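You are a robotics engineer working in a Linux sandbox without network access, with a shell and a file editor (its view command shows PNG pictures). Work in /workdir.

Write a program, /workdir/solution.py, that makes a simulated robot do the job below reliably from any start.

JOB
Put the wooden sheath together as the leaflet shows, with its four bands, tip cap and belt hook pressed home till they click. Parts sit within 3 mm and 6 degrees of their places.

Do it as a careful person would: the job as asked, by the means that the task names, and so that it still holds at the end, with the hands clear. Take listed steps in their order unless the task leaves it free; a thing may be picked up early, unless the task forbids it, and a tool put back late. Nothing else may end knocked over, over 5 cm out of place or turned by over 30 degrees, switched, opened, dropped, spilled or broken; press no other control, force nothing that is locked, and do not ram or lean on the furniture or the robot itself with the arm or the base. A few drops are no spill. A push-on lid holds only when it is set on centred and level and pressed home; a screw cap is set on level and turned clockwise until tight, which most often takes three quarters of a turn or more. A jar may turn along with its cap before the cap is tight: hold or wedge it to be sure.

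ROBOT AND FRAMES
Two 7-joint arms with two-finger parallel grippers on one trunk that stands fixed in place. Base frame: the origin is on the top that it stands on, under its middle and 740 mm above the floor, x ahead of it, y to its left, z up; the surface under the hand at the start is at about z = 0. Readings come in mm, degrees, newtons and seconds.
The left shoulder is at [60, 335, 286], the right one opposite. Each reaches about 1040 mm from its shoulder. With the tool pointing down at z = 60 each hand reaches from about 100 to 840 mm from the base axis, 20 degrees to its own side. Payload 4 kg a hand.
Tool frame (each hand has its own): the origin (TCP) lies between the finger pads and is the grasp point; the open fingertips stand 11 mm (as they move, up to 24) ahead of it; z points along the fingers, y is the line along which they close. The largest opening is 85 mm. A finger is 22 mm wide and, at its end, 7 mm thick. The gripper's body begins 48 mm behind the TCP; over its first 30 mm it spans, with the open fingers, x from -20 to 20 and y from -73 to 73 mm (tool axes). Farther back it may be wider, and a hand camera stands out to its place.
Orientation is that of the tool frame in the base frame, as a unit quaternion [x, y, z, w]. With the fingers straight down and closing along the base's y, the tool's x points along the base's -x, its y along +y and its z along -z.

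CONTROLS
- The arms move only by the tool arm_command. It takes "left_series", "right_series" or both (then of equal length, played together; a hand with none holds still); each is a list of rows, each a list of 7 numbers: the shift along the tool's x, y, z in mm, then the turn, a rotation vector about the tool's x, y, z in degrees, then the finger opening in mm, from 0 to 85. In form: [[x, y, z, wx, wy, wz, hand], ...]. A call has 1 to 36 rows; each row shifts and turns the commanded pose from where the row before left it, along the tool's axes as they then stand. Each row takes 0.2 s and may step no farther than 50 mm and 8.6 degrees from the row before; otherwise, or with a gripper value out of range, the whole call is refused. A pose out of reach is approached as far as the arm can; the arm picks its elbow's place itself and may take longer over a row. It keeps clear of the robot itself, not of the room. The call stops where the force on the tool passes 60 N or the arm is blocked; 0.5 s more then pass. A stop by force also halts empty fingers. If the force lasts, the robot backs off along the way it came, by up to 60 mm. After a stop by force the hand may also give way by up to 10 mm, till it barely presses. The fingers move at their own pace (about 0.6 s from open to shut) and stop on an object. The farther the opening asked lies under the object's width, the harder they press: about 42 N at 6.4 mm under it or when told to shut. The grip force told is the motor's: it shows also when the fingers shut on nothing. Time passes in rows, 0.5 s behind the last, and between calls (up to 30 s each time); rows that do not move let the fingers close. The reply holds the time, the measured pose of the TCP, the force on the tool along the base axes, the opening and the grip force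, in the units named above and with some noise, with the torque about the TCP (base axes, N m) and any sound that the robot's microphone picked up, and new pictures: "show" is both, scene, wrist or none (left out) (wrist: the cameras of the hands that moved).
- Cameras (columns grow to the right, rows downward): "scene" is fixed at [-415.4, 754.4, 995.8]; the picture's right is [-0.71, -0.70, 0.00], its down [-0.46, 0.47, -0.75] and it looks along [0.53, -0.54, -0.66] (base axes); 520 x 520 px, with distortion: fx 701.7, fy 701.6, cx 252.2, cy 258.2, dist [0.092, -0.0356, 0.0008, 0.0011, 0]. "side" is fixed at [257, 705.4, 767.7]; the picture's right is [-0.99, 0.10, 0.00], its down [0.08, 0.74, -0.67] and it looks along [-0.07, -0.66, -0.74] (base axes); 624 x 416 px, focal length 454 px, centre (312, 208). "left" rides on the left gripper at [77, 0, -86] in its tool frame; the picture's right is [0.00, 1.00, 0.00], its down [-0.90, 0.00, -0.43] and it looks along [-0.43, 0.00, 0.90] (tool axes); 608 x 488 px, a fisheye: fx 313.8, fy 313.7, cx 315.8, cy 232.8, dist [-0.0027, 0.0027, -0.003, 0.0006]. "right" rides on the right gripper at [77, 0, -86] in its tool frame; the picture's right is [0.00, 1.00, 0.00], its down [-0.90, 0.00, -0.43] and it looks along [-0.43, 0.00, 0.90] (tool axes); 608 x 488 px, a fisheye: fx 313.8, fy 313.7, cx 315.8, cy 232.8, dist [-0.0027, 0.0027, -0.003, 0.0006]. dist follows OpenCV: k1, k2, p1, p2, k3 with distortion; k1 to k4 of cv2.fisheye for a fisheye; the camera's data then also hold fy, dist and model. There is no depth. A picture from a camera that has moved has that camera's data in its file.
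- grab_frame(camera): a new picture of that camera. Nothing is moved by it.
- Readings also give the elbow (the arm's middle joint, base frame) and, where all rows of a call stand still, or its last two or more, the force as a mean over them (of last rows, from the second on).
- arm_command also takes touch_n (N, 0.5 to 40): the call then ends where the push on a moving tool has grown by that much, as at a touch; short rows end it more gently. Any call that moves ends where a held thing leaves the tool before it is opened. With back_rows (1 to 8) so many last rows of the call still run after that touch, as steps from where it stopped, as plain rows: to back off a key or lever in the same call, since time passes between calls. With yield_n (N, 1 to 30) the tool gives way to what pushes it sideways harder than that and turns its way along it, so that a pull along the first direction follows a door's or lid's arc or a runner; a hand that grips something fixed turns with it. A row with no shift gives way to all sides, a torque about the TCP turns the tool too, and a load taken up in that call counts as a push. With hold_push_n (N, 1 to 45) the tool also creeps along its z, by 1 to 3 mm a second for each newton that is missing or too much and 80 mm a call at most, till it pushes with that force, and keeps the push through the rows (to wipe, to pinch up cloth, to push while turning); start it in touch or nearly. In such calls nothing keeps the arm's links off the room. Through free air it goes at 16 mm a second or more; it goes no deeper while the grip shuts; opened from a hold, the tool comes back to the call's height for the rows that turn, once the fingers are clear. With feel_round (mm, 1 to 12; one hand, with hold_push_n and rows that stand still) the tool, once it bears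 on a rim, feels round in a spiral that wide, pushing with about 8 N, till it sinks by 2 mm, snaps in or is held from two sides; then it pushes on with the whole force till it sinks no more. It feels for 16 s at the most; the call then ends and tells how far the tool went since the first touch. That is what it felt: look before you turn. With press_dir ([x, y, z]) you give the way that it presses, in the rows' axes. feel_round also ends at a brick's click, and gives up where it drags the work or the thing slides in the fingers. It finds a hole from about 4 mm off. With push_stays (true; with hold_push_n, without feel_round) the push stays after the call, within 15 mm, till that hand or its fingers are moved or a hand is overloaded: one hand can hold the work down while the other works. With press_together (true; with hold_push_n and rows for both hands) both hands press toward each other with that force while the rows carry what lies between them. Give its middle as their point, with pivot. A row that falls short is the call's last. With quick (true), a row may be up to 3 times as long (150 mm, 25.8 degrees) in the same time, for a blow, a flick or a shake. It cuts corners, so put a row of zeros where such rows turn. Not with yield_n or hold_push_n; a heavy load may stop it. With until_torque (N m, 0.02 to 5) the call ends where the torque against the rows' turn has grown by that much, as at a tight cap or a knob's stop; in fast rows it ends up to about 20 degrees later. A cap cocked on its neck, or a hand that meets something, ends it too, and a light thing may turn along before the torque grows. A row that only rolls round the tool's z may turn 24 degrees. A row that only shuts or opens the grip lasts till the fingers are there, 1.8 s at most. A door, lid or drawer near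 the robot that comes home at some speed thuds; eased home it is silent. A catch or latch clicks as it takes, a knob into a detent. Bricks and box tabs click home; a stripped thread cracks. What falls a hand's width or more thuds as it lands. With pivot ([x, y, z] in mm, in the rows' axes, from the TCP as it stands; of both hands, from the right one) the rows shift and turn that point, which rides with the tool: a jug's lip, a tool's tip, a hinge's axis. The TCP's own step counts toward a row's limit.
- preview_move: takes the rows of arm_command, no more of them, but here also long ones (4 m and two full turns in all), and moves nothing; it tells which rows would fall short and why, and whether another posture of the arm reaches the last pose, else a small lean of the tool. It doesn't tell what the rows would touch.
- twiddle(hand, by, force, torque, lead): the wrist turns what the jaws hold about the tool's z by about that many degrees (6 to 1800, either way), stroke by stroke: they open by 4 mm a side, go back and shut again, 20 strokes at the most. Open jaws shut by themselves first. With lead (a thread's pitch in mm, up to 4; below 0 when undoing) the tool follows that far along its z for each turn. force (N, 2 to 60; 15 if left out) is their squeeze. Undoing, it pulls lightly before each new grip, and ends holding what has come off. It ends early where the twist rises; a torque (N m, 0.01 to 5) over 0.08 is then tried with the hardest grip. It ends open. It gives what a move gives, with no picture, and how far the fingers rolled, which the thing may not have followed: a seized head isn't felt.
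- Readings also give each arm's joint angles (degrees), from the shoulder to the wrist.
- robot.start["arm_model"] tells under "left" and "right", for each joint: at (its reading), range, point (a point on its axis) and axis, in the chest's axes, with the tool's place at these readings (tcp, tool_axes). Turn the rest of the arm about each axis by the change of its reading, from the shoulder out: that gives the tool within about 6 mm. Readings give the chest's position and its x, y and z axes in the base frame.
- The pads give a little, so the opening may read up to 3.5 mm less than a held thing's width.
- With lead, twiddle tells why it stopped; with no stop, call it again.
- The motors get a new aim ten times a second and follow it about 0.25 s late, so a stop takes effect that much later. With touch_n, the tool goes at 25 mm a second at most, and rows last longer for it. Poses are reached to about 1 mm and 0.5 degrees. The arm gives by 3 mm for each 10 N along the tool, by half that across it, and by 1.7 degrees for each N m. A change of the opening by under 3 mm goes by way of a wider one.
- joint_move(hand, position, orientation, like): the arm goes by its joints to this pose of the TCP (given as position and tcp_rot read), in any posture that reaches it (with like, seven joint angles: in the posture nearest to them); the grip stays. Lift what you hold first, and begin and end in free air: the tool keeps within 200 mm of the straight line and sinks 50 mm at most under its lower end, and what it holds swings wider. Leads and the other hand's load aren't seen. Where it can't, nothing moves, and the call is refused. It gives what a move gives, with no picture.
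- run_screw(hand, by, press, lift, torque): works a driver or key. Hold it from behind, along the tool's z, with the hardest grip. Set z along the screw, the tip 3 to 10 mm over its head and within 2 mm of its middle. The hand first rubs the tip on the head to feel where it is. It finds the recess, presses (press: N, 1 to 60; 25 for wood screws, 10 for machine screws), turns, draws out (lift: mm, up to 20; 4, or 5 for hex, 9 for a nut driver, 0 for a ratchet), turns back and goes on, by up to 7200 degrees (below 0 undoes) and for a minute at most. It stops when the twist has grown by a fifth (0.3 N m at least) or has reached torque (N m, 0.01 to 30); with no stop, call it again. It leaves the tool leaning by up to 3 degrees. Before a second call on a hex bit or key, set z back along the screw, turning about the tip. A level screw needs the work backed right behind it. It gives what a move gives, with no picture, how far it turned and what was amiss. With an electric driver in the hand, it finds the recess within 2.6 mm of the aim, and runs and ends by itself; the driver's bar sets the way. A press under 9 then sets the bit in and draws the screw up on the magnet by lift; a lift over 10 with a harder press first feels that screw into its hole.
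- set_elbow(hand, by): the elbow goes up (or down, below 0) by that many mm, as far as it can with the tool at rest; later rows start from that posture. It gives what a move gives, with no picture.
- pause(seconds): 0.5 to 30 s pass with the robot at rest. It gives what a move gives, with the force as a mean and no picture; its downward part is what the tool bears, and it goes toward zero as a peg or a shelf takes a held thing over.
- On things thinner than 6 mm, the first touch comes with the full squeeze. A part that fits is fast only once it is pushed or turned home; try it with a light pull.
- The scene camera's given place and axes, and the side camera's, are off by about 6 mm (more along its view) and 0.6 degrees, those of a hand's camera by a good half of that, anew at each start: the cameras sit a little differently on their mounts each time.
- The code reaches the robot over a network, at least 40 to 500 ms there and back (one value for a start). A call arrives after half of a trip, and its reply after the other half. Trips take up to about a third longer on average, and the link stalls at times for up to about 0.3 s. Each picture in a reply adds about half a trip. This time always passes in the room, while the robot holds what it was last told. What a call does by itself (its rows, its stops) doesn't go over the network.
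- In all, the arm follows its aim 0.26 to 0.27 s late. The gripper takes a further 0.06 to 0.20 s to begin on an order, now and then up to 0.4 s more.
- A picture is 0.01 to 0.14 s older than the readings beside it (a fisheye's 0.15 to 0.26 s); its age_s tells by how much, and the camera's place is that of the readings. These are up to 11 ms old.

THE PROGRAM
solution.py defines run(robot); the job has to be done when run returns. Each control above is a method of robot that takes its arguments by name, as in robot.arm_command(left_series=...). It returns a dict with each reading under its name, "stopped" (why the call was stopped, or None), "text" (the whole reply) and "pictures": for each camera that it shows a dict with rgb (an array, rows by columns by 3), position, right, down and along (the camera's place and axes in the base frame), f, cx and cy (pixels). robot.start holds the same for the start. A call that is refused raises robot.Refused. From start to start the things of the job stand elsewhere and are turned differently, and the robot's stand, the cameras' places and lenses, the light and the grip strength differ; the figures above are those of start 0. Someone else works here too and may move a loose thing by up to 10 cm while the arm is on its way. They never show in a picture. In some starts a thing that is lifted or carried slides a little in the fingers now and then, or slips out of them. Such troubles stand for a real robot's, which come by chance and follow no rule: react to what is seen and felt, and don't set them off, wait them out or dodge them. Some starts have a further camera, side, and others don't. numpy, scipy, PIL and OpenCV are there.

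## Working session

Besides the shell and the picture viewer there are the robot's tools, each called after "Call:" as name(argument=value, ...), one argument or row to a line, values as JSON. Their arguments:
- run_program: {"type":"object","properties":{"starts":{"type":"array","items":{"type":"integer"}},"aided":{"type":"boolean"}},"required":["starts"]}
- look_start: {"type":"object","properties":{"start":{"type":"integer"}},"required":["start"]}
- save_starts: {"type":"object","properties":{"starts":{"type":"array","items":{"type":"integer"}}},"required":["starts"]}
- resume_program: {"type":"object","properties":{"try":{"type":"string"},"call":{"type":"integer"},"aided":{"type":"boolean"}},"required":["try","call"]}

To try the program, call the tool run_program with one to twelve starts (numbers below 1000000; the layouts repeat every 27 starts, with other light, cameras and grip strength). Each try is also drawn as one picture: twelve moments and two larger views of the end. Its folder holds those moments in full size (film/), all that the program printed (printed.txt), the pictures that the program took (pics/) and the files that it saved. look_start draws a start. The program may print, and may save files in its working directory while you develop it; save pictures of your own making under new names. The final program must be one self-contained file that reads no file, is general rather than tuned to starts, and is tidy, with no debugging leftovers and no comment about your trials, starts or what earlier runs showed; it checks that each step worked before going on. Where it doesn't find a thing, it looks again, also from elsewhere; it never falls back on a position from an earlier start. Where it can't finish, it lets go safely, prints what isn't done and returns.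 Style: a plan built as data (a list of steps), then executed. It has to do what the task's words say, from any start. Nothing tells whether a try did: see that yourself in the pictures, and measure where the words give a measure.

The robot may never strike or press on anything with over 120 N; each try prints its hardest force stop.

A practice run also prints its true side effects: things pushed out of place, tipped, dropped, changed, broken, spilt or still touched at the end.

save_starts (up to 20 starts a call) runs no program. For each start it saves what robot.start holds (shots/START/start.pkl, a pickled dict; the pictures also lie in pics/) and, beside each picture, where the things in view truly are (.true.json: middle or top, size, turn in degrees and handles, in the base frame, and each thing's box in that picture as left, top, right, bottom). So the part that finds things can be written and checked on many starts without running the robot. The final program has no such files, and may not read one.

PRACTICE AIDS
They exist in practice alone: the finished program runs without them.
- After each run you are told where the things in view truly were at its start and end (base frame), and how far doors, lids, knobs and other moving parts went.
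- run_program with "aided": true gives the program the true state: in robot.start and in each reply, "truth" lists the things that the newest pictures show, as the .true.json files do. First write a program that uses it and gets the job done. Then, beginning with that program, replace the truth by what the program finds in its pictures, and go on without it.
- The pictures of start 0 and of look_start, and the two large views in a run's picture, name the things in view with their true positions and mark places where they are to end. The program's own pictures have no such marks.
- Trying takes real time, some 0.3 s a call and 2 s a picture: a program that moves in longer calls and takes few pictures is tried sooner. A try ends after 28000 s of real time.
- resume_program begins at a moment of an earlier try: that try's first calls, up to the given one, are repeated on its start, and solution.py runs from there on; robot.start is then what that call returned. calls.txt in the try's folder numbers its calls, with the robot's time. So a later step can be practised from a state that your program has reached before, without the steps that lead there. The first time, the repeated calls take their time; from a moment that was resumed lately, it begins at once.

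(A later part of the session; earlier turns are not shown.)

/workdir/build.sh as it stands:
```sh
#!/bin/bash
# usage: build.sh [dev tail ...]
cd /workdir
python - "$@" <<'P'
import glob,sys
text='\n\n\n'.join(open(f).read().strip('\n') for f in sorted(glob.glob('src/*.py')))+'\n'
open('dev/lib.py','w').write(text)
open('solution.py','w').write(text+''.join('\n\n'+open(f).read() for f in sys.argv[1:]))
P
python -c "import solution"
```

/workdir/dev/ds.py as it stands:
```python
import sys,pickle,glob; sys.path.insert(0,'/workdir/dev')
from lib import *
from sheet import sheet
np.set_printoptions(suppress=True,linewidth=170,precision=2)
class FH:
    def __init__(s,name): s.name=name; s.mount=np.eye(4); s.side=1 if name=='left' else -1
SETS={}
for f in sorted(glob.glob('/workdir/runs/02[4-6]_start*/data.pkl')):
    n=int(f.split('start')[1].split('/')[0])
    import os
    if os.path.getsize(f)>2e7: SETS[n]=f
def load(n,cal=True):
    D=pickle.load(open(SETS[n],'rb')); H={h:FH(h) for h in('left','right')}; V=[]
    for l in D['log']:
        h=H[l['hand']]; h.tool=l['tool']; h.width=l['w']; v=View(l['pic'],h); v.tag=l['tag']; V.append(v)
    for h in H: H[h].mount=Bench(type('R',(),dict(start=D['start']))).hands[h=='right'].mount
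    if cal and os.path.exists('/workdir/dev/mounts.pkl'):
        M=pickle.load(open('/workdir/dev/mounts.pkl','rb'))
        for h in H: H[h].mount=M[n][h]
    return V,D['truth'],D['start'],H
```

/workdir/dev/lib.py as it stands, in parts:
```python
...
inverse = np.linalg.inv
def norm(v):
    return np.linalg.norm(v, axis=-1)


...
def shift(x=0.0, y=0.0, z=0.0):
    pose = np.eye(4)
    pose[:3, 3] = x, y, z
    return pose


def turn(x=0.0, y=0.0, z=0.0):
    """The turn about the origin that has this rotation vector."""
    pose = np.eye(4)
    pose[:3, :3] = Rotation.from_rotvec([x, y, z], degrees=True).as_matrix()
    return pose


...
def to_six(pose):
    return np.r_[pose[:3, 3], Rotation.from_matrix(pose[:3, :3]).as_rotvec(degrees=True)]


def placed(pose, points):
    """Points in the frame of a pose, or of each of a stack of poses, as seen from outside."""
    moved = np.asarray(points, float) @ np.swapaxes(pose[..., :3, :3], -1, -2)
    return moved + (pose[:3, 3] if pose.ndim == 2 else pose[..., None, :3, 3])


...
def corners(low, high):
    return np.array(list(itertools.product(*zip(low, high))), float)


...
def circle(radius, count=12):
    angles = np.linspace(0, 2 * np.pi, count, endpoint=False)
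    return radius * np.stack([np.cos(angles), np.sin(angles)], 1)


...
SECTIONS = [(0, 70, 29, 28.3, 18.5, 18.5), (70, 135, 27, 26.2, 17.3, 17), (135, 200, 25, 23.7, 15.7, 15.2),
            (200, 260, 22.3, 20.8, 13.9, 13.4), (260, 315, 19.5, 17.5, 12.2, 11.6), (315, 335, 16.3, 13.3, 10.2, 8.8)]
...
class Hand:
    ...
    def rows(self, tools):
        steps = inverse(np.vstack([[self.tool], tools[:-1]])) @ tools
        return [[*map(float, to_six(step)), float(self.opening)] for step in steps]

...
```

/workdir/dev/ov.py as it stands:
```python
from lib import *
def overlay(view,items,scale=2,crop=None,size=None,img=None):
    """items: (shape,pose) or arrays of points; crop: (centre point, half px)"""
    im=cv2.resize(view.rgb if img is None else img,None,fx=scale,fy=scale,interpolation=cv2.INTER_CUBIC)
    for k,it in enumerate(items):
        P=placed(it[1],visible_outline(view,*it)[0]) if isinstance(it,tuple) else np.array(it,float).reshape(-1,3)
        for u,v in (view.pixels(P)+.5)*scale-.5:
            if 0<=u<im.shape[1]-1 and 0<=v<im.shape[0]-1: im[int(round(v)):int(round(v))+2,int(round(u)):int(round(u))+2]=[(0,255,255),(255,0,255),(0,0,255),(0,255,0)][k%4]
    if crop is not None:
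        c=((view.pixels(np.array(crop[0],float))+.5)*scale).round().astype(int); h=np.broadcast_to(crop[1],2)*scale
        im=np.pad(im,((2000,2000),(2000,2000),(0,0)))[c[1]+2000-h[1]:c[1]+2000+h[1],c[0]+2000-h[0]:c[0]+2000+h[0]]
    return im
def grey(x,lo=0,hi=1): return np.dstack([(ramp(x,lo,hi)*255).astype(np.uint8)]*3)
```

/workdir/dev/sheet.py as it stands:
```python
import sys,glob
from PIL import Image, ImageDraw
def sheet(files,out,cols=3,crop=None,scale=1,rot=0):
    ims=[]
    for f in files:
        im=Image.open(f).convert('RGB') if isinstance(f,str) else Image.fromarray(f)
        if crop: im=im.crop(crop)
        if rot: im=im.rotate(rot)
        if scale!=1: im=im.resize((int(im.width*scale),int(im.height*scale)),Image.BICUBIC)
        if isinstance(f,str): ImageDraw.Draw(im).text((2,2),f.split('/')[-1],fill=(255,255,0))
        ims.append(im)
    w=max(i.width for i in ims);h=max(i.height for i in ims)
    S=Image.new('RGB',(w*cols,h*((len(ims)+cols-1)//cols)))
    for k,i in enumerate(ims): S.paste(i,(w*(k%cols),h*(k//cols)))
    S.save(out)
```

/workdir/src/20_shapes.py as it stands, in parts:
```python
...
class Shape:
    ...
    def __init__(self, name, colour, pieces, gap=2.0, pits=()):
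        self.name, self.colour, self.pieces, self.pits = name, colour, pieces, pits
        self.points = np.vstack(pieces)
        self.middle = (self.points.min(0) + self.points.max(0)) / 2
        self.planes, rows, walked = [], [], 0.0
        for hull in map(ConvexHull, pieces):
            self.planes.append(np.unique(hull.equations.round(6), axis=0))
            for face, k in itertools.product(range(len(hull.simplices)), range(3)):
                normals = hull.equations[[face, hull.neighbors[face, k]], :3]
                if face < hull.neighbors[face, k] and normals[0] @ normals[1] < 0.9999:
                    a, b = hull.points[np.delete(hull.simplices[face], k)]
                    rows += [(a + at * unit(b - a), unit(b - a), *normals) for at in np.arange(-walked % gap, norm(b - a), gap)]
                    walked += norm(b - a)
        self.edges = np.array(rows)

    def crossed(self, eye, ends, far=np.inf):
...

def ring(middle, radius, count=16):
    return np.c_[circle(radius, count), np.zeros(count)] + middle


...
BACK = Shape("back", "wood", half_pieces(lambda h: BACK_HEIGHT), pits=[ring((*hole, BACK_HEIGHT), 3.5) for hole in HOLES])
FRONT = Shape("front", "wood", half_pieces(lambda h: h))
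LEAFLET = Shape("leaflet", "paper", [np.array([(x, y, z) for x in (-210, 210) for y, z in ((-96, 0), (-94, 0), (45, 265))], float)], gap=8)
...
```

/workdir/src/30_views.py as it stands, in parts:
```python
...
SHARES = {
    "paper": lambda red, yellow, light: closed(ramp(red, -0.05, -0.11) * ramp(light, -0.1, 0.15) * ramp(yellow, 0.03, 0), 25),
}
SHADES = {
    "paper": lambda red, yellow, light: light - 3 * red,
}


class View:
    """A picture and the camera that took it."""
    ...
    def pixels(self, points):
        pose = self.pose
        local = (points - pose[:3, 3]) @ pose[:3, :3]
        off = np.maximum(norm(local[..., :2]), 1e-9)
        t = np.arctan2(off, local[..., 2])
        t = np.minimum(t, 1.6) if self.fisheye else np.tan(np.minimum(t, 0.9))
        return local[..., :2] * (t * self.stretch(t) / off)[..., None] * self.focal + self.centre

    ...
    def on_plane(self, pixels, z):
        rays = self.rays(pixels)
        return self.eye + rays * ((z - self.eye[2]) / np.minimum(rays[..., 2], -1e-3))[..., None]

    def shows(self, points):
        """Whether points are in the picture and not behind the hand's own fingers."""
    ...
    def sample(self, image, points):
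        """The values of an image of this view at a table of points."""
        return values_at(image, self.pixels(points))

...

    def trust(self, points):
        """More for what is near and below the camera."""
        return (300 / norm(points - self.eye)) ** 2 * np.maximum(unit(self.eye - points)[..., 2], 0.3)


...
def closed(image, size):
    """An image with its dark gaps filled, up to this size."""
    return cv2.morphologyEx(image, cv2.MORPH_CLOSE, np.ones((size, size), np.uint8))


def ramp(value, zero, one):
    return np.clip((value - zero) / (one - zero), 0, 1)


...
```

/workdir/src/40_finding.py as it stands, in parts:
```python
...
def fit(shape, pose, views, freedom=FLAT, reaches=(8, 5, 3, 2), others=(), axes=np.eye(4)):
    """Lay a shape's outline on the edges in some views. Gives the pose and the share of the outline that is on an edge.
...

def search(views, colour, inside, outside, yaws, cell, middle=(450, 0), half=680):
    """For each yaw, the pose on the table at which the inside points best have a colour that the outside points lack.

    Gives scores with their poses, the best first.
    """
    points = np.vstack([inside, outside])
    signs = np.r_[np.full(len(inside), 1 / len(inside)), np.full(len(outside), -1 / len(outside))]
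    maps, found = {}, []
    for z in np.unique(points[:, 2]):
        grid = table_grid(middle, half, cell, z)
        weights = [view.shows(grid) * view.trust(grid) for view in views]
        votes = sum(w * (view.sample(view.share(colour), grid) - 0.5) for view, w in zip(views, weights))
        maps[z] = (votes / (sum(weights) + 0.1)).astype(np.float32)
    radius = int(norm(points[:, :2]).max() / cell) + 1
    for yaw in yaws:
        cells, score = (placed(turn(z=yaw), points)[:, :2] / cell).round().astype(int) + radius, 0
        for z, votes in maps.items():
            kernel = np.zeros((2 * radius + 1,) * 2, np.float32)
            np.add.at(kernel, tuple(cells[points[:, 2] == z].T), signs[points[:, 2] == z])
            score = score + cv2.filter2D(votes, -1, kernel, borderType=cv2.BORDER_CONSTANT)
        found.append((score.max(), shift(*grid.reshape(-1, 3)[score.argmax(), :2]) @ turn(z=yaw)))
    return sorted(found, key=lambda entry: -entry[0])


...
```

View /workdir/pics/a.png

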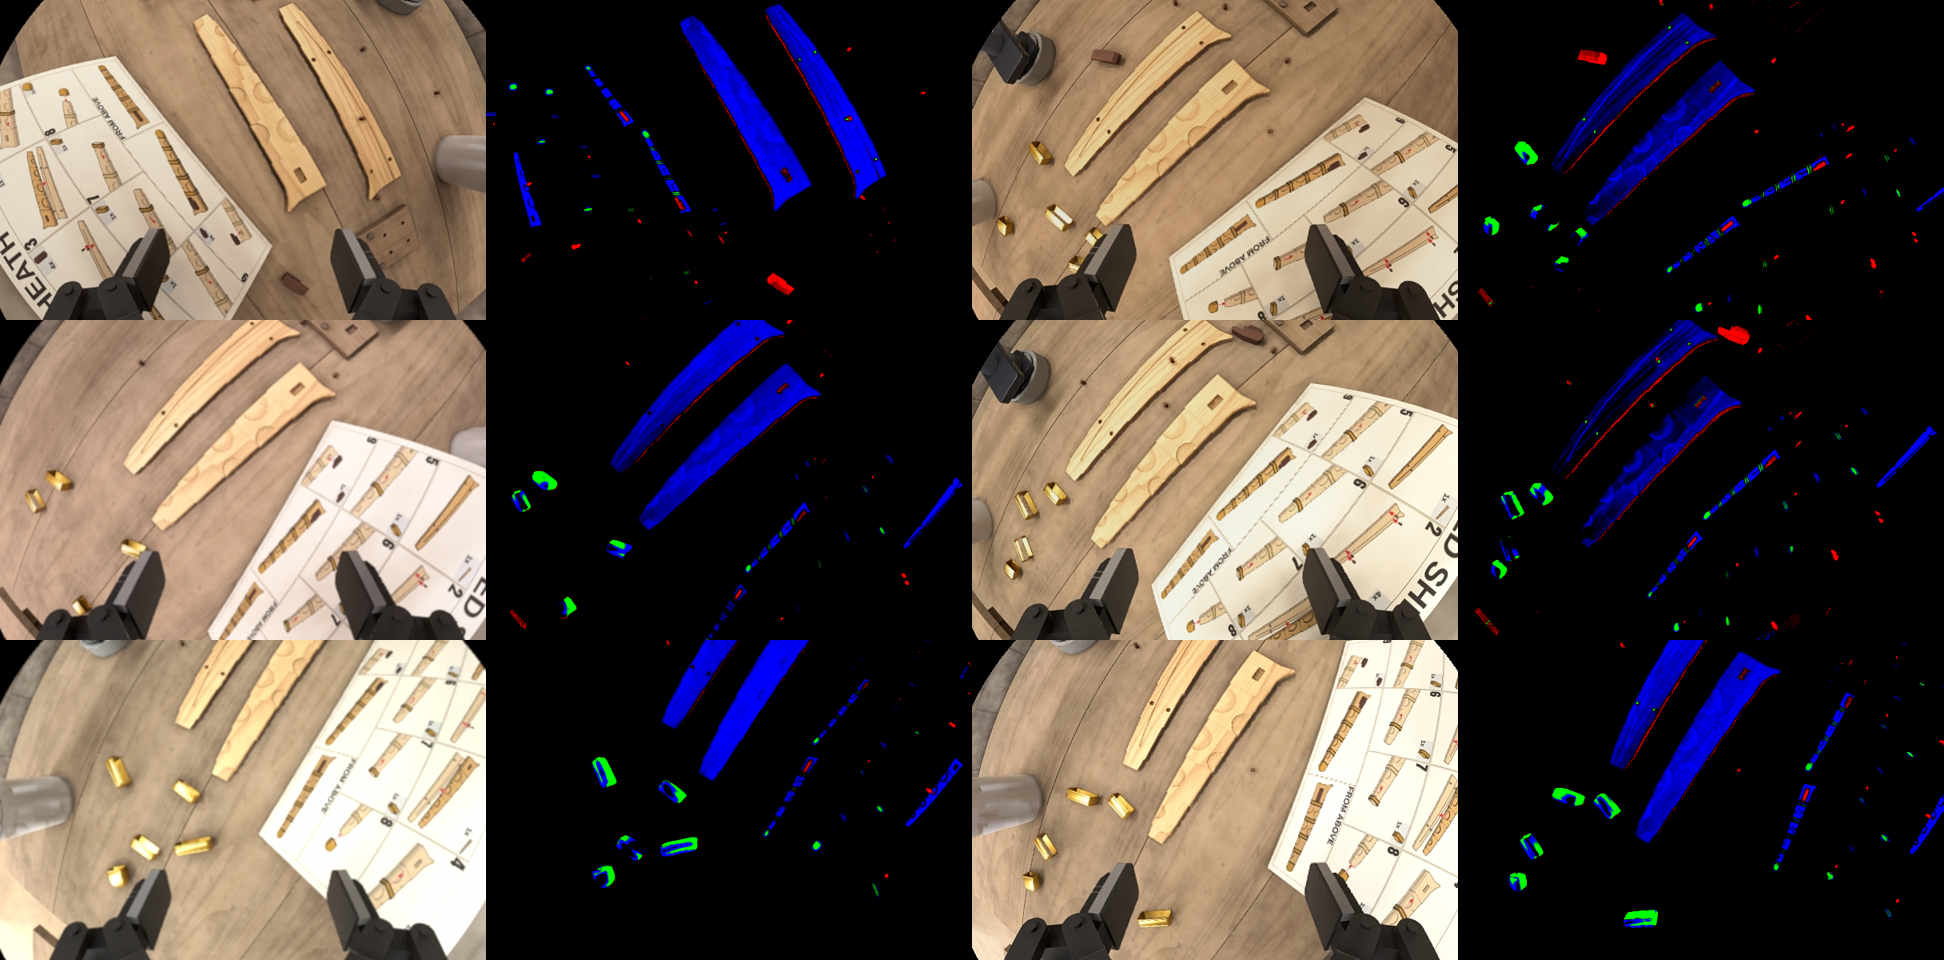

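```bash
cd /workdir && python - <<'P'
s=open('/workdir/src/30_views.py').read()
s=s.replace('''ramp(yellow, 0.03, 0), 25),
''','''ramp(yellow, 0.03, 0), 25),
    "wood": lambda red, yellow, light: ramp(yellow + 0.3 * light, 0.08, 0.17) * ramp(yellow, 0.42, 0.3),
    "brass": lambda red, yellow, light: closed(ramp(yellow + 0.25 * np.maximum(light, 0), 0.32, 0.46), 5),
    "dark": lambda red, yellow, light: ramp(red - 0.1 * light, 0.11, 0.23) * ramp(yellow, 0.36, 0.26) * ramp(light, 0.1, -0.1),
''')
s=s.replace('''light - 3 * red,
''','''light - 3 * red,
    "wood": lambda red, yellow, light: 0.8 * np.exp(light) + 2 * np.minimum(yellow, 0.15),
    "brass": lambda red, yellow, light: np.minimum(2 * yellow + 1.2 * np.maximum(light - 0.15, 0), 1.1),
    "dark": lambda red, yellow, light: 1.5 * np.minimum(red, 0.3) - np.exp(light),
''')
s=s.replace('''    def trust(self''','''    def cover(self, things, grow=0):
        """A mask of the pixels that some things take up."""
        mask = np.zeros(self.rgb.shape[:2], np.uint8)
        for thing in things:
            for rim in thing.shape.rims:
                cv2.fillConvexPoly(mask, cv2.convexHull((8 * self.pixels(placed(thing.pose, rim))).round().astype(np.int32)), 1, shift=3)
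        return cv2.dilate(mask, np.ones((2 * grow + 1,) * 2, np.uint8))

    def trust(self''')
open('/workdir/src/30_views.py','w').write(s)
s=open('/workdir/src/20_shapes.py').read()
s=s.replace("self.planes, rows, walked = [], [], 0.0","self.planes, self.rims, edges, walked = [], [], [], 0.0")
s=s.replace('''            self.planes.append(np.unique(hull.equations.round(6), axis=0))
''','''            rows = []
''')
s=s.replace('''        self.edges = np.array(rows)
''','''            self.planes.append(np.unique(hull.equations.round(6), axis=0))
            self.rims.append(np.vstack([hull.points] + [row[0] for row in rows[::3]]))
            edges += rows
        self.edges = np.array(edges)
''')
s=s.replace('''def ring(''','''@dataclass(eq=False)
class Thing:
    """A shape at a pose."""
    shape: Shape
    pose: np.ndarray

    @property
    def middle(self):
        return placed(self.pose, self.shape.middle)

    def solids(self):
        return [placed(self.pose, piece) for piece in self.shape.pieces]


def ring(''')
open('/workdir/src/20_shapes.py','w').write(s)
s=open('/workdir/src/40_finding.py').read()
s=s.replace("def search(views, colour, inside, outside, yaws, cell, middle=(450, 0), half=680):","def search(views, colour, inside, outside, yaws, cell, others=(), middle=(450, 0), half=680):")
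s=s.replace('''    maps, found = {}, []
''','''    maps, found, covers = {}, [], [view.cover(others, 3) for view in views]
''')
s=s.replace("weights = [view.shows(grid) * view.trust(grid) for view in views]","weights = [view.shows(grid) * view.trust(grid) * (1 - view.sample(cover, grid)) for view, cover in zip(views, covers)]")
s+='''

def find_half(views, others):
    """The pose of the likeliest half of the sheath apart from the others, or None."""
    xs = np.arange(5.0, 335, 10)
    widths = np.interp(xs, (0, 335), (29.5, 15))
    inside = np.array([(x, side * w, 13) for x, w in zip(xs, widths - 5) for side in (-1, 0, 1)])
    outside = np.array([(x, side * w, 13) for x, w in zip(xs[2:], widths[2:] + 7) for side in (-1, 1)]
                       + [(x, y, 13) for x in (-16, -9, 343, 350) for y in (-12, -4, 4, 12)])
    score, pose = search(views, "wood", inside, outside, np.arange(-180, 180, 4), 4, others)[0]
    print('%.2f'%score,end=' ')
    return pose if score > 0.4 else None
'''
open('/workdir/src/40_finding.py','w').write(s)
P
./build.sh; cat > dev/p6.py <<'P'
from ds import *
from ov import *
import time
def tr(T,name): return [t for t in T if name in t['name']]
if __name__=='__main__':
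  OUT={}
  for n in SETS:
    V,T,S,H=load(n); t=tr(T,'leaflet')[0]; known=[Thing(LEAFLET,shift(*t['centre'][:2])@turn(z=t['yaw']))]; hi=[v for v in V if v.tag=='high']; t0=time.time(); print(n,end=': '); OUT[n]={}
    for k in range(2):
        P=find_half(hi,known); c=placed(P,(164,7.5,0)); t=min(tr(T,'back')+tr(T,'front'),key=lambda t:norm(t['centre']-c)); name='back' if 'back' in t['name'] else 'front'
        sh=BACK if name=='back' else FRONT
        Q,su=fit(sh,P,hi,others=known); Q2,su2=fit(sh,Q,[v for v in V if v.tag==name],others=known); known.append(Thing(sh,Q)); OUT[n][name]=Q2
        print(name,(inverse(Q2)@np.r_[t['centre'],1])[:2].round(1),'%.2f %.2f'%(su,su2),to_six(inverse(Q)@Q2)[[0,1,5]],end=' | ')
    print('%.0fs'%(time.time()-t0))
  pickle.dump(OUT,open('dev/halves.pkl','wb'))
P
python dev/p6.py
```

```text
0: 0.91 back [164.3   7.5] 0.61 0.92 [-0.61  0.16 -0.26] | 0.89 front [165.6   6.9] 0.59 0.73 [-2.14  1.44 -0.42] | 7s
1: 0.94 back [164.3   8.1] 0.54 0.83 [-0.27 -1.16  0.02] | 0.89 front [166.2   7.5] 0.53 0.64 [-2.56 -1.18  0.15] | 7s
8: 0.92 back [163.5   8.6] 0.61 0.89 [-0.06 -0.13  0.02] | 0.85 front [165.5   7.2] 0.55 0.74 [-3.12  0.55 -0.04] | 7s
10: 0.85 front [165.    7.1] 0.49 0.75 [-1.13  0.9  -0.02] | 0.77 back [164.4   8. ] 0.55 0.86 [-0.99 -0.48  0.03] | 6s
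11: 0.90 back [163.6   7.6] 0.64 0.86 [-0.06 -0.33  0.4 ] | 0.86 front [166.    7.4] 0.57 0.72 [-2.77  0.15  0.4 ] | 7s
12: 0.93 back [163.7   7.7] 0.56 0.94 [-0.17  2.15 -0.5 ] | 0.89 front [165.8   7.7] 0.50 0.76 [-3.17  3.43 -0.79] | 6s
13: 0.93 back [163.6   7. ] 0.69 0.85 [-0.48  0.59 -0.1 ] | 0.88 front [166.3   7.2] 0.61 0.72 [-2.43  0.37 -0.01] | 6s
3: 0.91 front [166.1   7.3] 0.54 0.77 [-1.42  0.48 -0.11] | 0.89 back [164.4   8.1] 0.70 0.85 [-0.18 -0.57  0.  ] | 6s
4: 0.88 front [164.7   7.5] 0.49 0.76 [-1.63  2.23 -0.3 ] | 0.81 back [163.2   7.8] 0.54 0.92 [-0.52  1.41 -0.55] | 6s
5: 0.92 front [165.6   7. ] 0.55 0.75 [-2.22  0.91 -0.24] | 0.83 back [163.6   7. ] 0.67 0.86 [ 0.02  0.28 -0.22] | 6s
7: 0.83 front [167.    6.7] 0.36 0.69 [-2.49  2.46 -0.35] | 0.80 back [164.8   7.6] 0.62 0.83 [-0.6   0.12  0.07] | 6s
14: 0.86 back [163.9   6.8] 0.58 0.89 [ 0.2   1.14 -0.09] | 0.84 front [164.9   7.3] 0.55 0.69 [-2.01  1.83 -0.19] | 7s
15: 0.91 back [164.3   8.2] 0.62 0.86 [-0.41 -0.24  0.2 ] | 0.91 front [164.5   7.1] 0.55 0.73 [-1.29  1.27 -0.13] | 7s
18: 0.93 front [167.    6.8] 0.56 0.71 [-2.72  1.2  -0.13] | 0.87 back [164.6   7.8] 0.68 0.75 [-0.35  0.16 -0.05] | 7s
6: 0.90 back [164.    7.8] 0.56 0.89 [0.13 0.   0.11] | 0.89 front [165.9   6.8] 0.55 0.77 [-1.06  0.68  0.1 ] | 7s
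9: 0.91 front [165.8   7. ] 0.60 0.74 [-1.07  0.15  0.07] | 0.90 back [164.4   7.7] 0.70 0.89 [ 0.22 -0.41  0.16] | 7s
```

```bash
cd /workdir && ls dev/halves.pkl && python - <<'P'
import sys; sys.path.insert(0,'/workdir/dev')
from ds import *
from ov import *
from p6 import tr
Hs=pickle.load(open('dev/halves.pkl','rb')); ims=[]
for n in (0,12):
    V,T,S,H=load(n); P=Hs[n]['front']; t=tr(T,'front')[0]; P=P@shift(*((inverse(P)@np.r_[t['centre'],1])[:2]-(164,7.5)))
    v=[v for v in V if v.tag=='front'][0]
    gx,gy=np.meshgrid(np.arange(-25,350,.2),np.arange(55,-45,-.2))
    hz=np.interp(gx,[0,70,135,200,260,315,335],[18.5,18,16.5,14.6,12.8,11,9])
    G=placed(P,np.stack([gx,gy,hz],-1)); im=cv2.remap(v.rgb,v.pixels(G).astype(np.float32),None,cv2.INTER_CUBIC)
    for x in range(0,340,10): cv2.line(im,(int((x+25)*5),0),(int((x+25)*5),14 if x%50 else 30),(255,255,255),1)
    for x0,x1,w0,w1,_,_ in SECTIONS:
        for s in(1,-1):
            for x,w in((x0,w0),(x1,w1)): cv2.circle(im,(int((x+25)*5),int((55-s*w)*5)),2,(0,0,255),-1)
    ims.append(im); print(placed(inverse(P),v.eye))
sheet(ims,'pics/a.png',1)
P
```

```text
dev/halves.pkl
[167.63  10.34 250.79]
[165.38  10.03 250.13]
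```

View /workdir/pics/a.png

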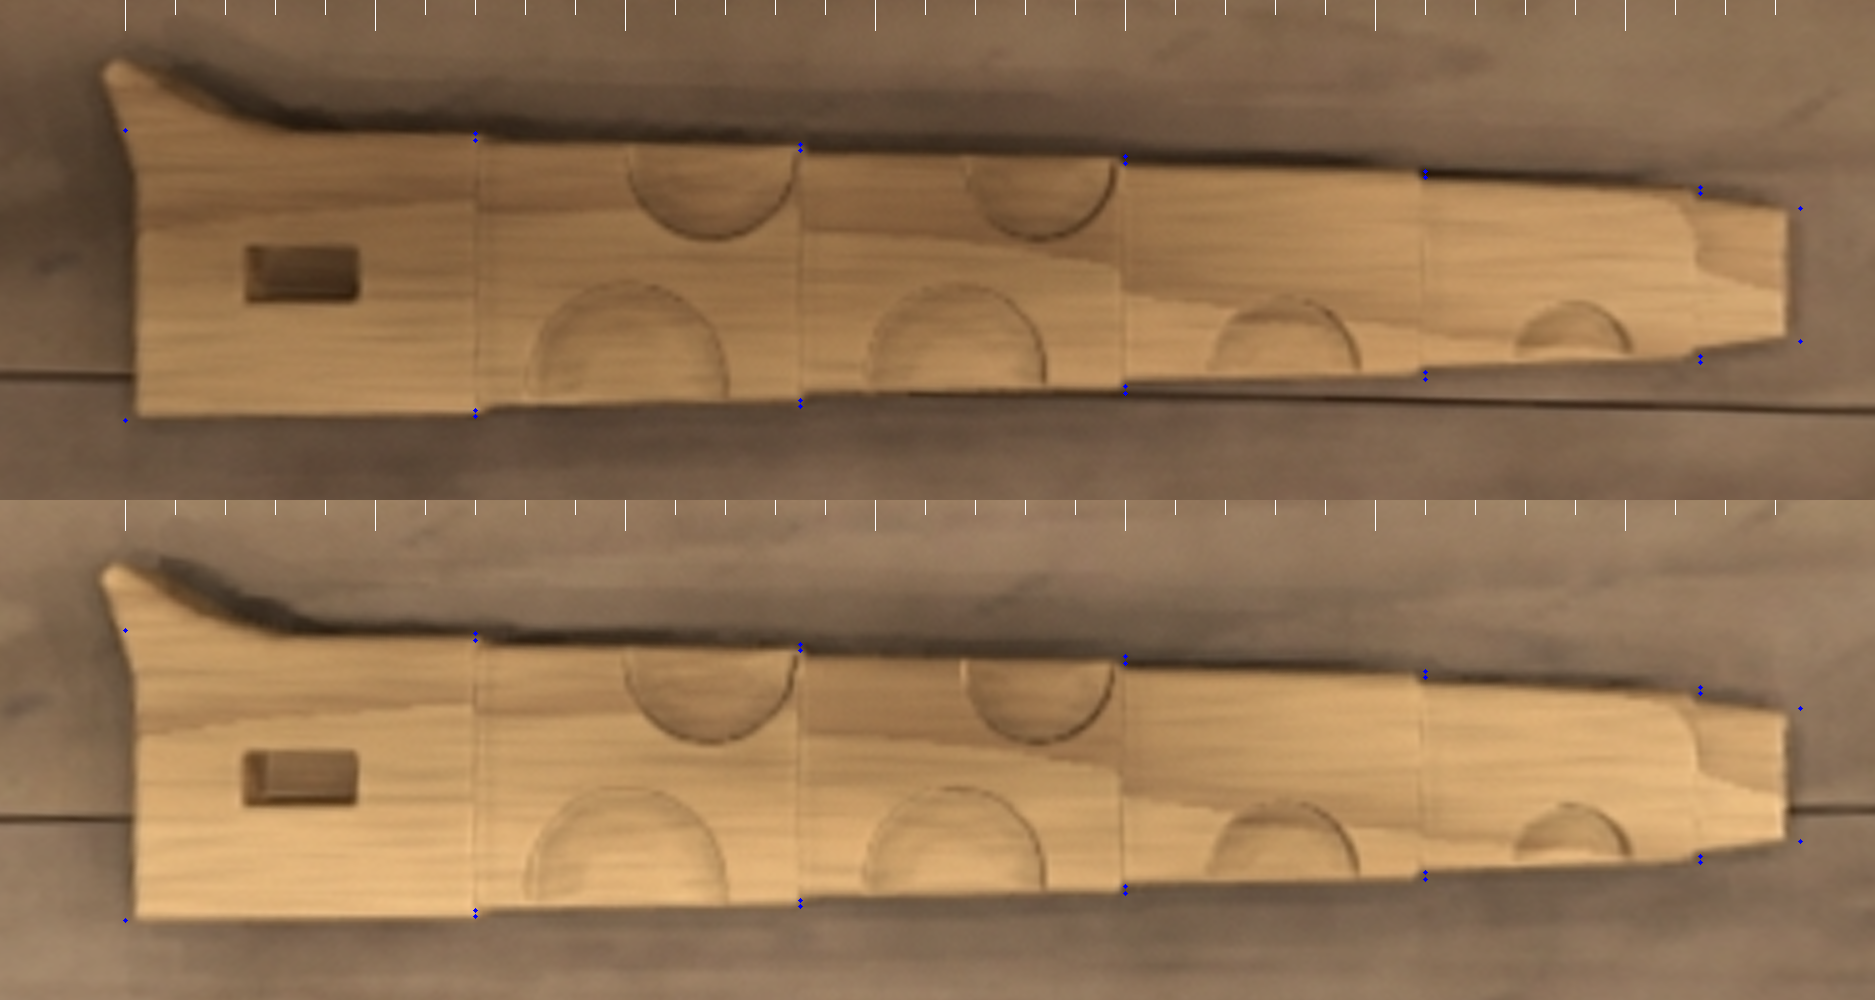

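```bash
cd /workdir && python - <<'P'
import sys; sys.path.insert(0,'/workdir/dev')
from ds import *
from ov import *
from p6 import tr
Hs=pickle.load(open('dev/halves.pkl','rb')); C={0:[],1:[]}
for n in (0,3,4,5,12,6,9,13,14):
    V,T,S,H=load(n); P=Hs[n]['front']@shift(1.7,0,0)
    for v in V:
        e=placed(inverse(P),v.eye)
        for k,p in enumerate(((10,5,10),(322,0,6))):
            w=placed(P,p); d=e-p
            if v.shows(w+corners((-25,-25,0),(25,25,1))).all() and norm(d[:2])>.7*d[2]: C[k].append((norm(d),n,v,w,P,d))
ims=[]
for k in (0,1):
    for d,n,v,w,P,dd in sorted(C[k],key=lambda c:c[0])[:4]: ims.append(overlay(v,[(FRONT,P)],4,(w,58))); print(n,dd.round())
sheet(ims,'pics/a.png',4)
P
```

```text
5 [129.  79. 146.]
3 [ -64. -112.  170.]
4 [118.  96. 151.]
0 [ -79. -107.  169.]
6 [ -76. -114.  153.]
12 [  -7. -126.  164.]
12 [ -10. -129.  163.]
0 [-111.   80.  158.]
```

View /workdir/pics/a.png

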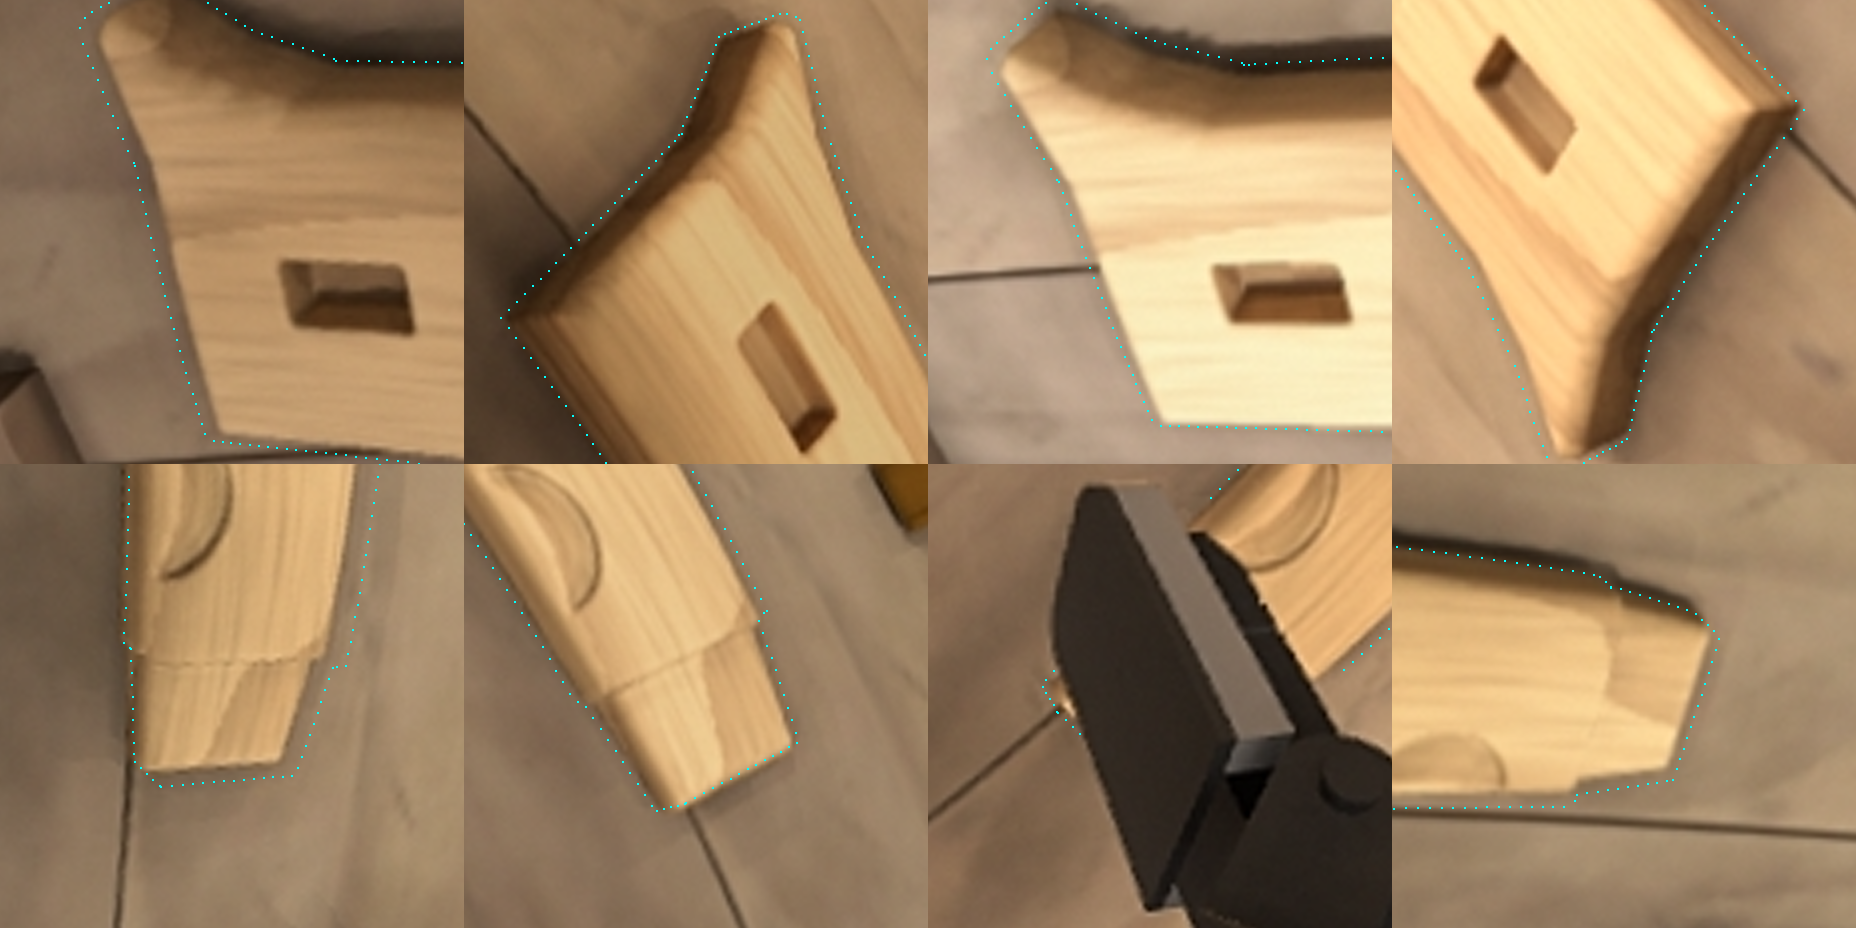

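```bash
cd /workdir && python - <<'P'
import sys; sys.path.insert(0,'/workdir/dev')
from ds import *
from ov import *
from p6 import tr
ims=[];caps=[]
for n in (0,3,4,10,12,6):
    V,T,S,H=load(n); t=tr(T,'hook')[-1]
    for v in V:
        if v.tag in('hook side','belt hook') and (v.tag=='hook side' or n in(10,3)): ims.append(overlay(v,[],3,(t['centre'],60)))
    t=tr(T,'cap')[0]; c=np.array(t['centre'],float)
    W=sorted([v for v in V if v.shows(c+corners((-20,-20,0),(20,20,1))).all()],key=lambda v:norm(v.eye-c))
    caps+=[overlay(v,[],3,(c,60)) for v in W[:2 if n in(0,3,4,12) else 1]]
sheet(ims[:10]+[ims[0]*0]*(10-len(ims[:10]))+caps[:10],'pics/a.png',5)
P
```

```text
(no output)
```

View /workdir/pics/a.png

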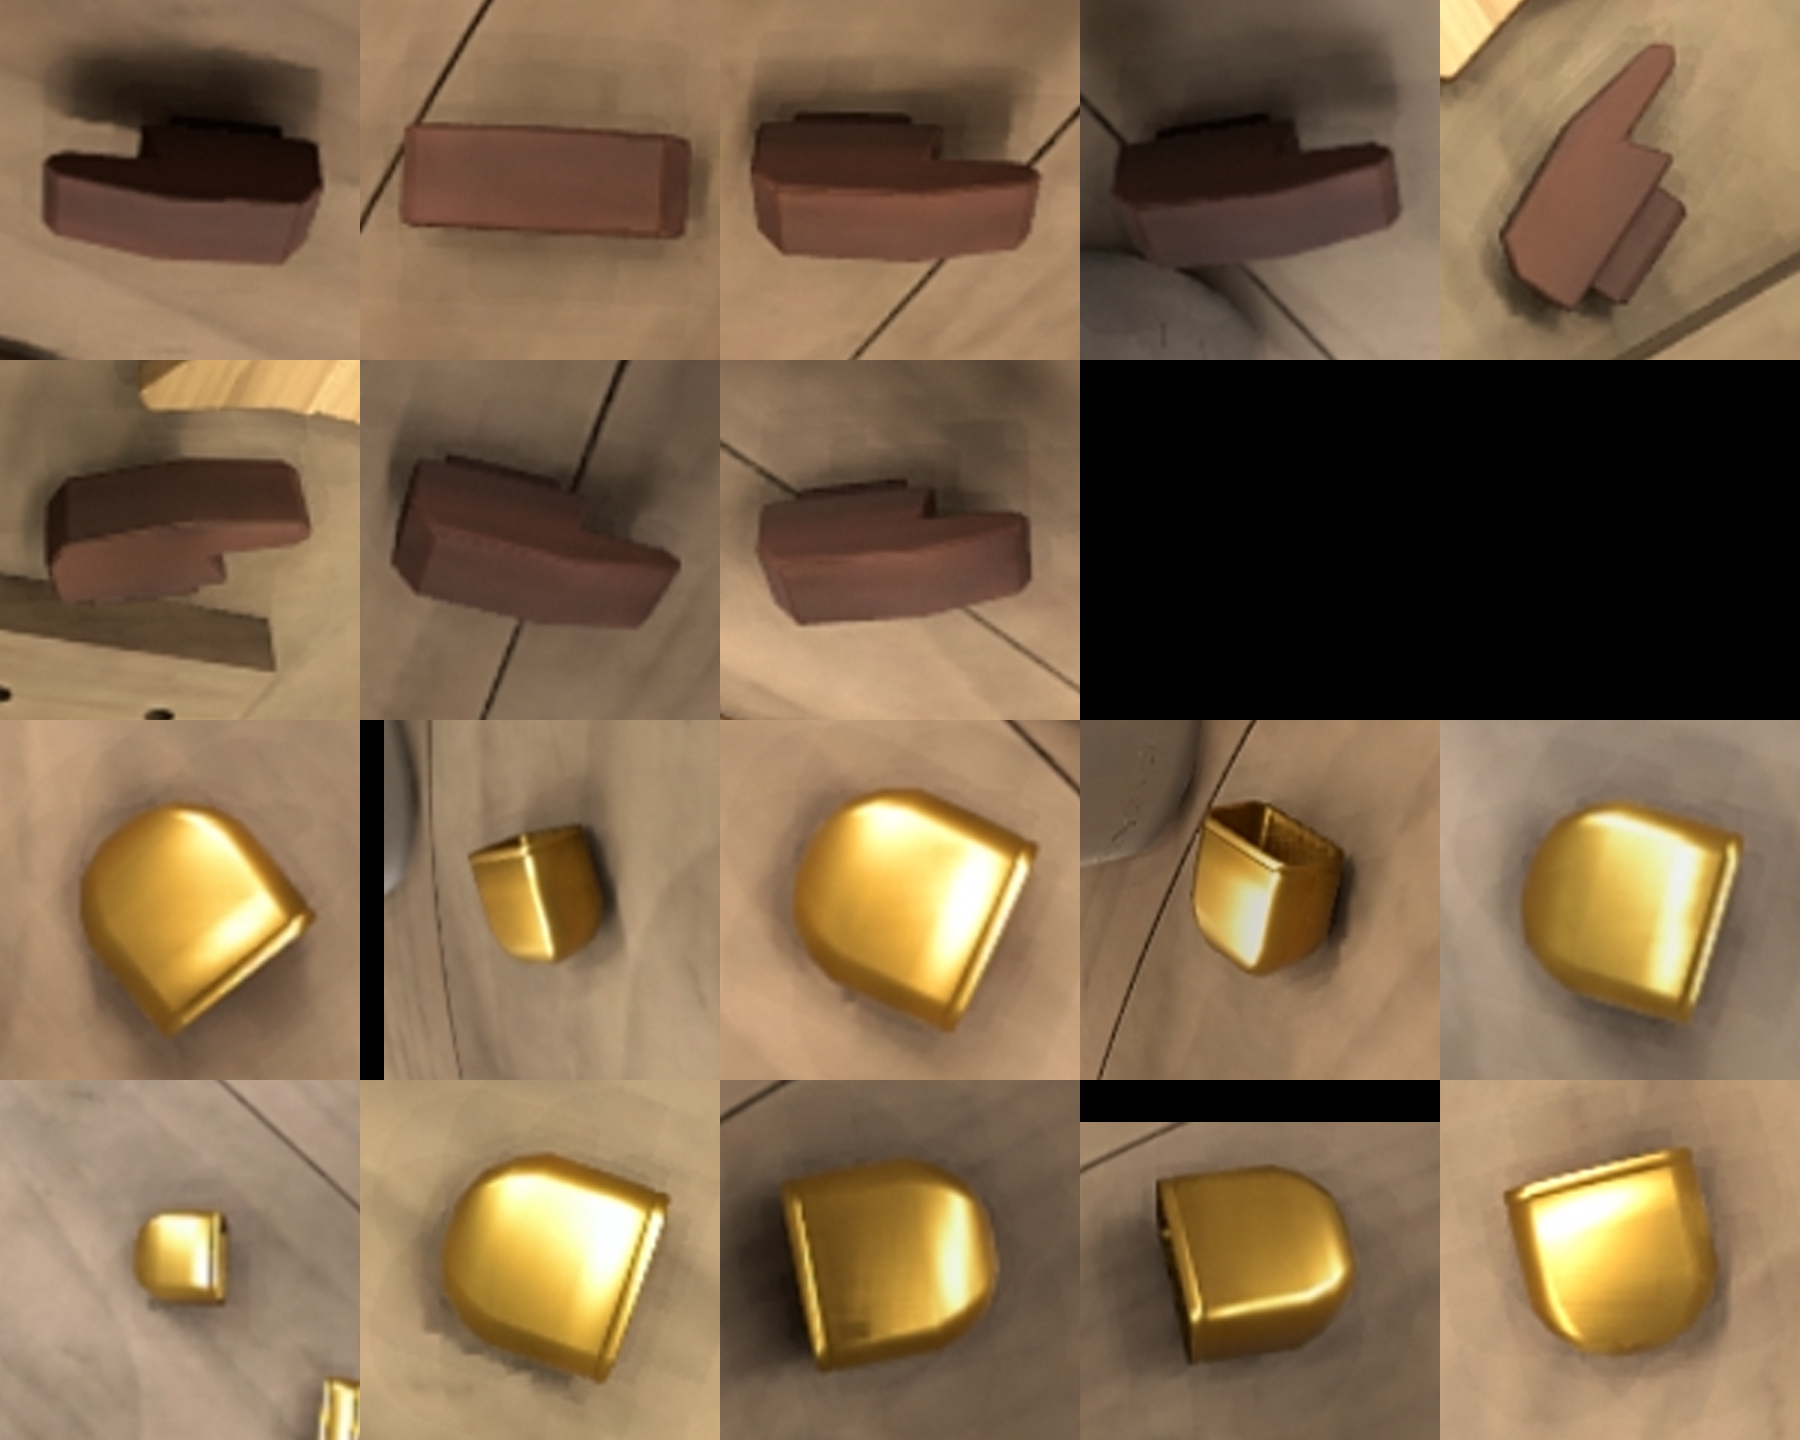

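```bash
cd /workdir && python - <<'P'
import sys; sys.path.insert(0,'/workdir/dev')
from ds import *
from ov import *
from p6 import tr
def rect(v,P,z,xs,ys,s,step=10):
    gx,gy=np.meshgrid(np.arange(*xs,1/s),np.arange(ys[1],ys[0],-1/s)); G=placed(P,np.stack([gx,gy,0*gx+z],-1))
    im=cv2.remap(v.rgb,v.pixels(G).astype(np.float32),None,cv2.INTER_CUBIC); im=np.clip(im*1.3,0,255).astype(np.uint8)
    for x in range(-200,200,step):
        for y in range(-200,200,step): cv2.circle(im,(int((x-xs[0])*s),int((ys[1]-y)*s)),1+2*(x==0 or y==0),(0,255,255),-1)
    return im
V,T,S,H=load(10); print(tr(T,'hook')); v=[v for v in V if v.tag=='belt hook'][0]; t=tr(T,'hook')[-1]
P=shift(*t['centre'][:2])@turn(z=t['yaw']); a=rect(v,P,18,(-35,35),(-35,35),11,5); print(placed(inverse(P),v.eye))
V,T,S,H=load(6); v=[v for v in V if v.tag=='plate'][0]; c=v.on_plane(np.array([275.,182]),16); 
e=v.on_plane(np.array([[200.,197],[313,160]]),16); P=shift(*c[:2])@turn(z=np.degrees(np.arctan2(*(e[1]-e[0])[1::-1]))+8); print(to_six(P),placed(inverse(P),v.eye))
b=rect(v,P,16,(-90,90),(-70,70),5.5)
sheet([a,b],'pics/a.png',2)
P
```

```text
[{'name': 'belt hook', 'centre': [263.0, 307.0, 9.0], 'size': [51.0, 18.0, 27.0], 'yaw': -160.0, 'tilt': 90, 'foot_top_z': [0.0, 18.0]}, {'name': 'belt hook', 'centre': [235.0, 315.0, 9.0], 'size': [51.0, 18.0, 27.0], 'yaw': -153.0, 'tilt': 90, 'foot_top_z': [0.0, 18.0]}]
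[-20.82  20.48 180.39]
[889.56  20.35   0.    -0.    -0.   -94.94] [  5.26 -63.84 243.81]
```

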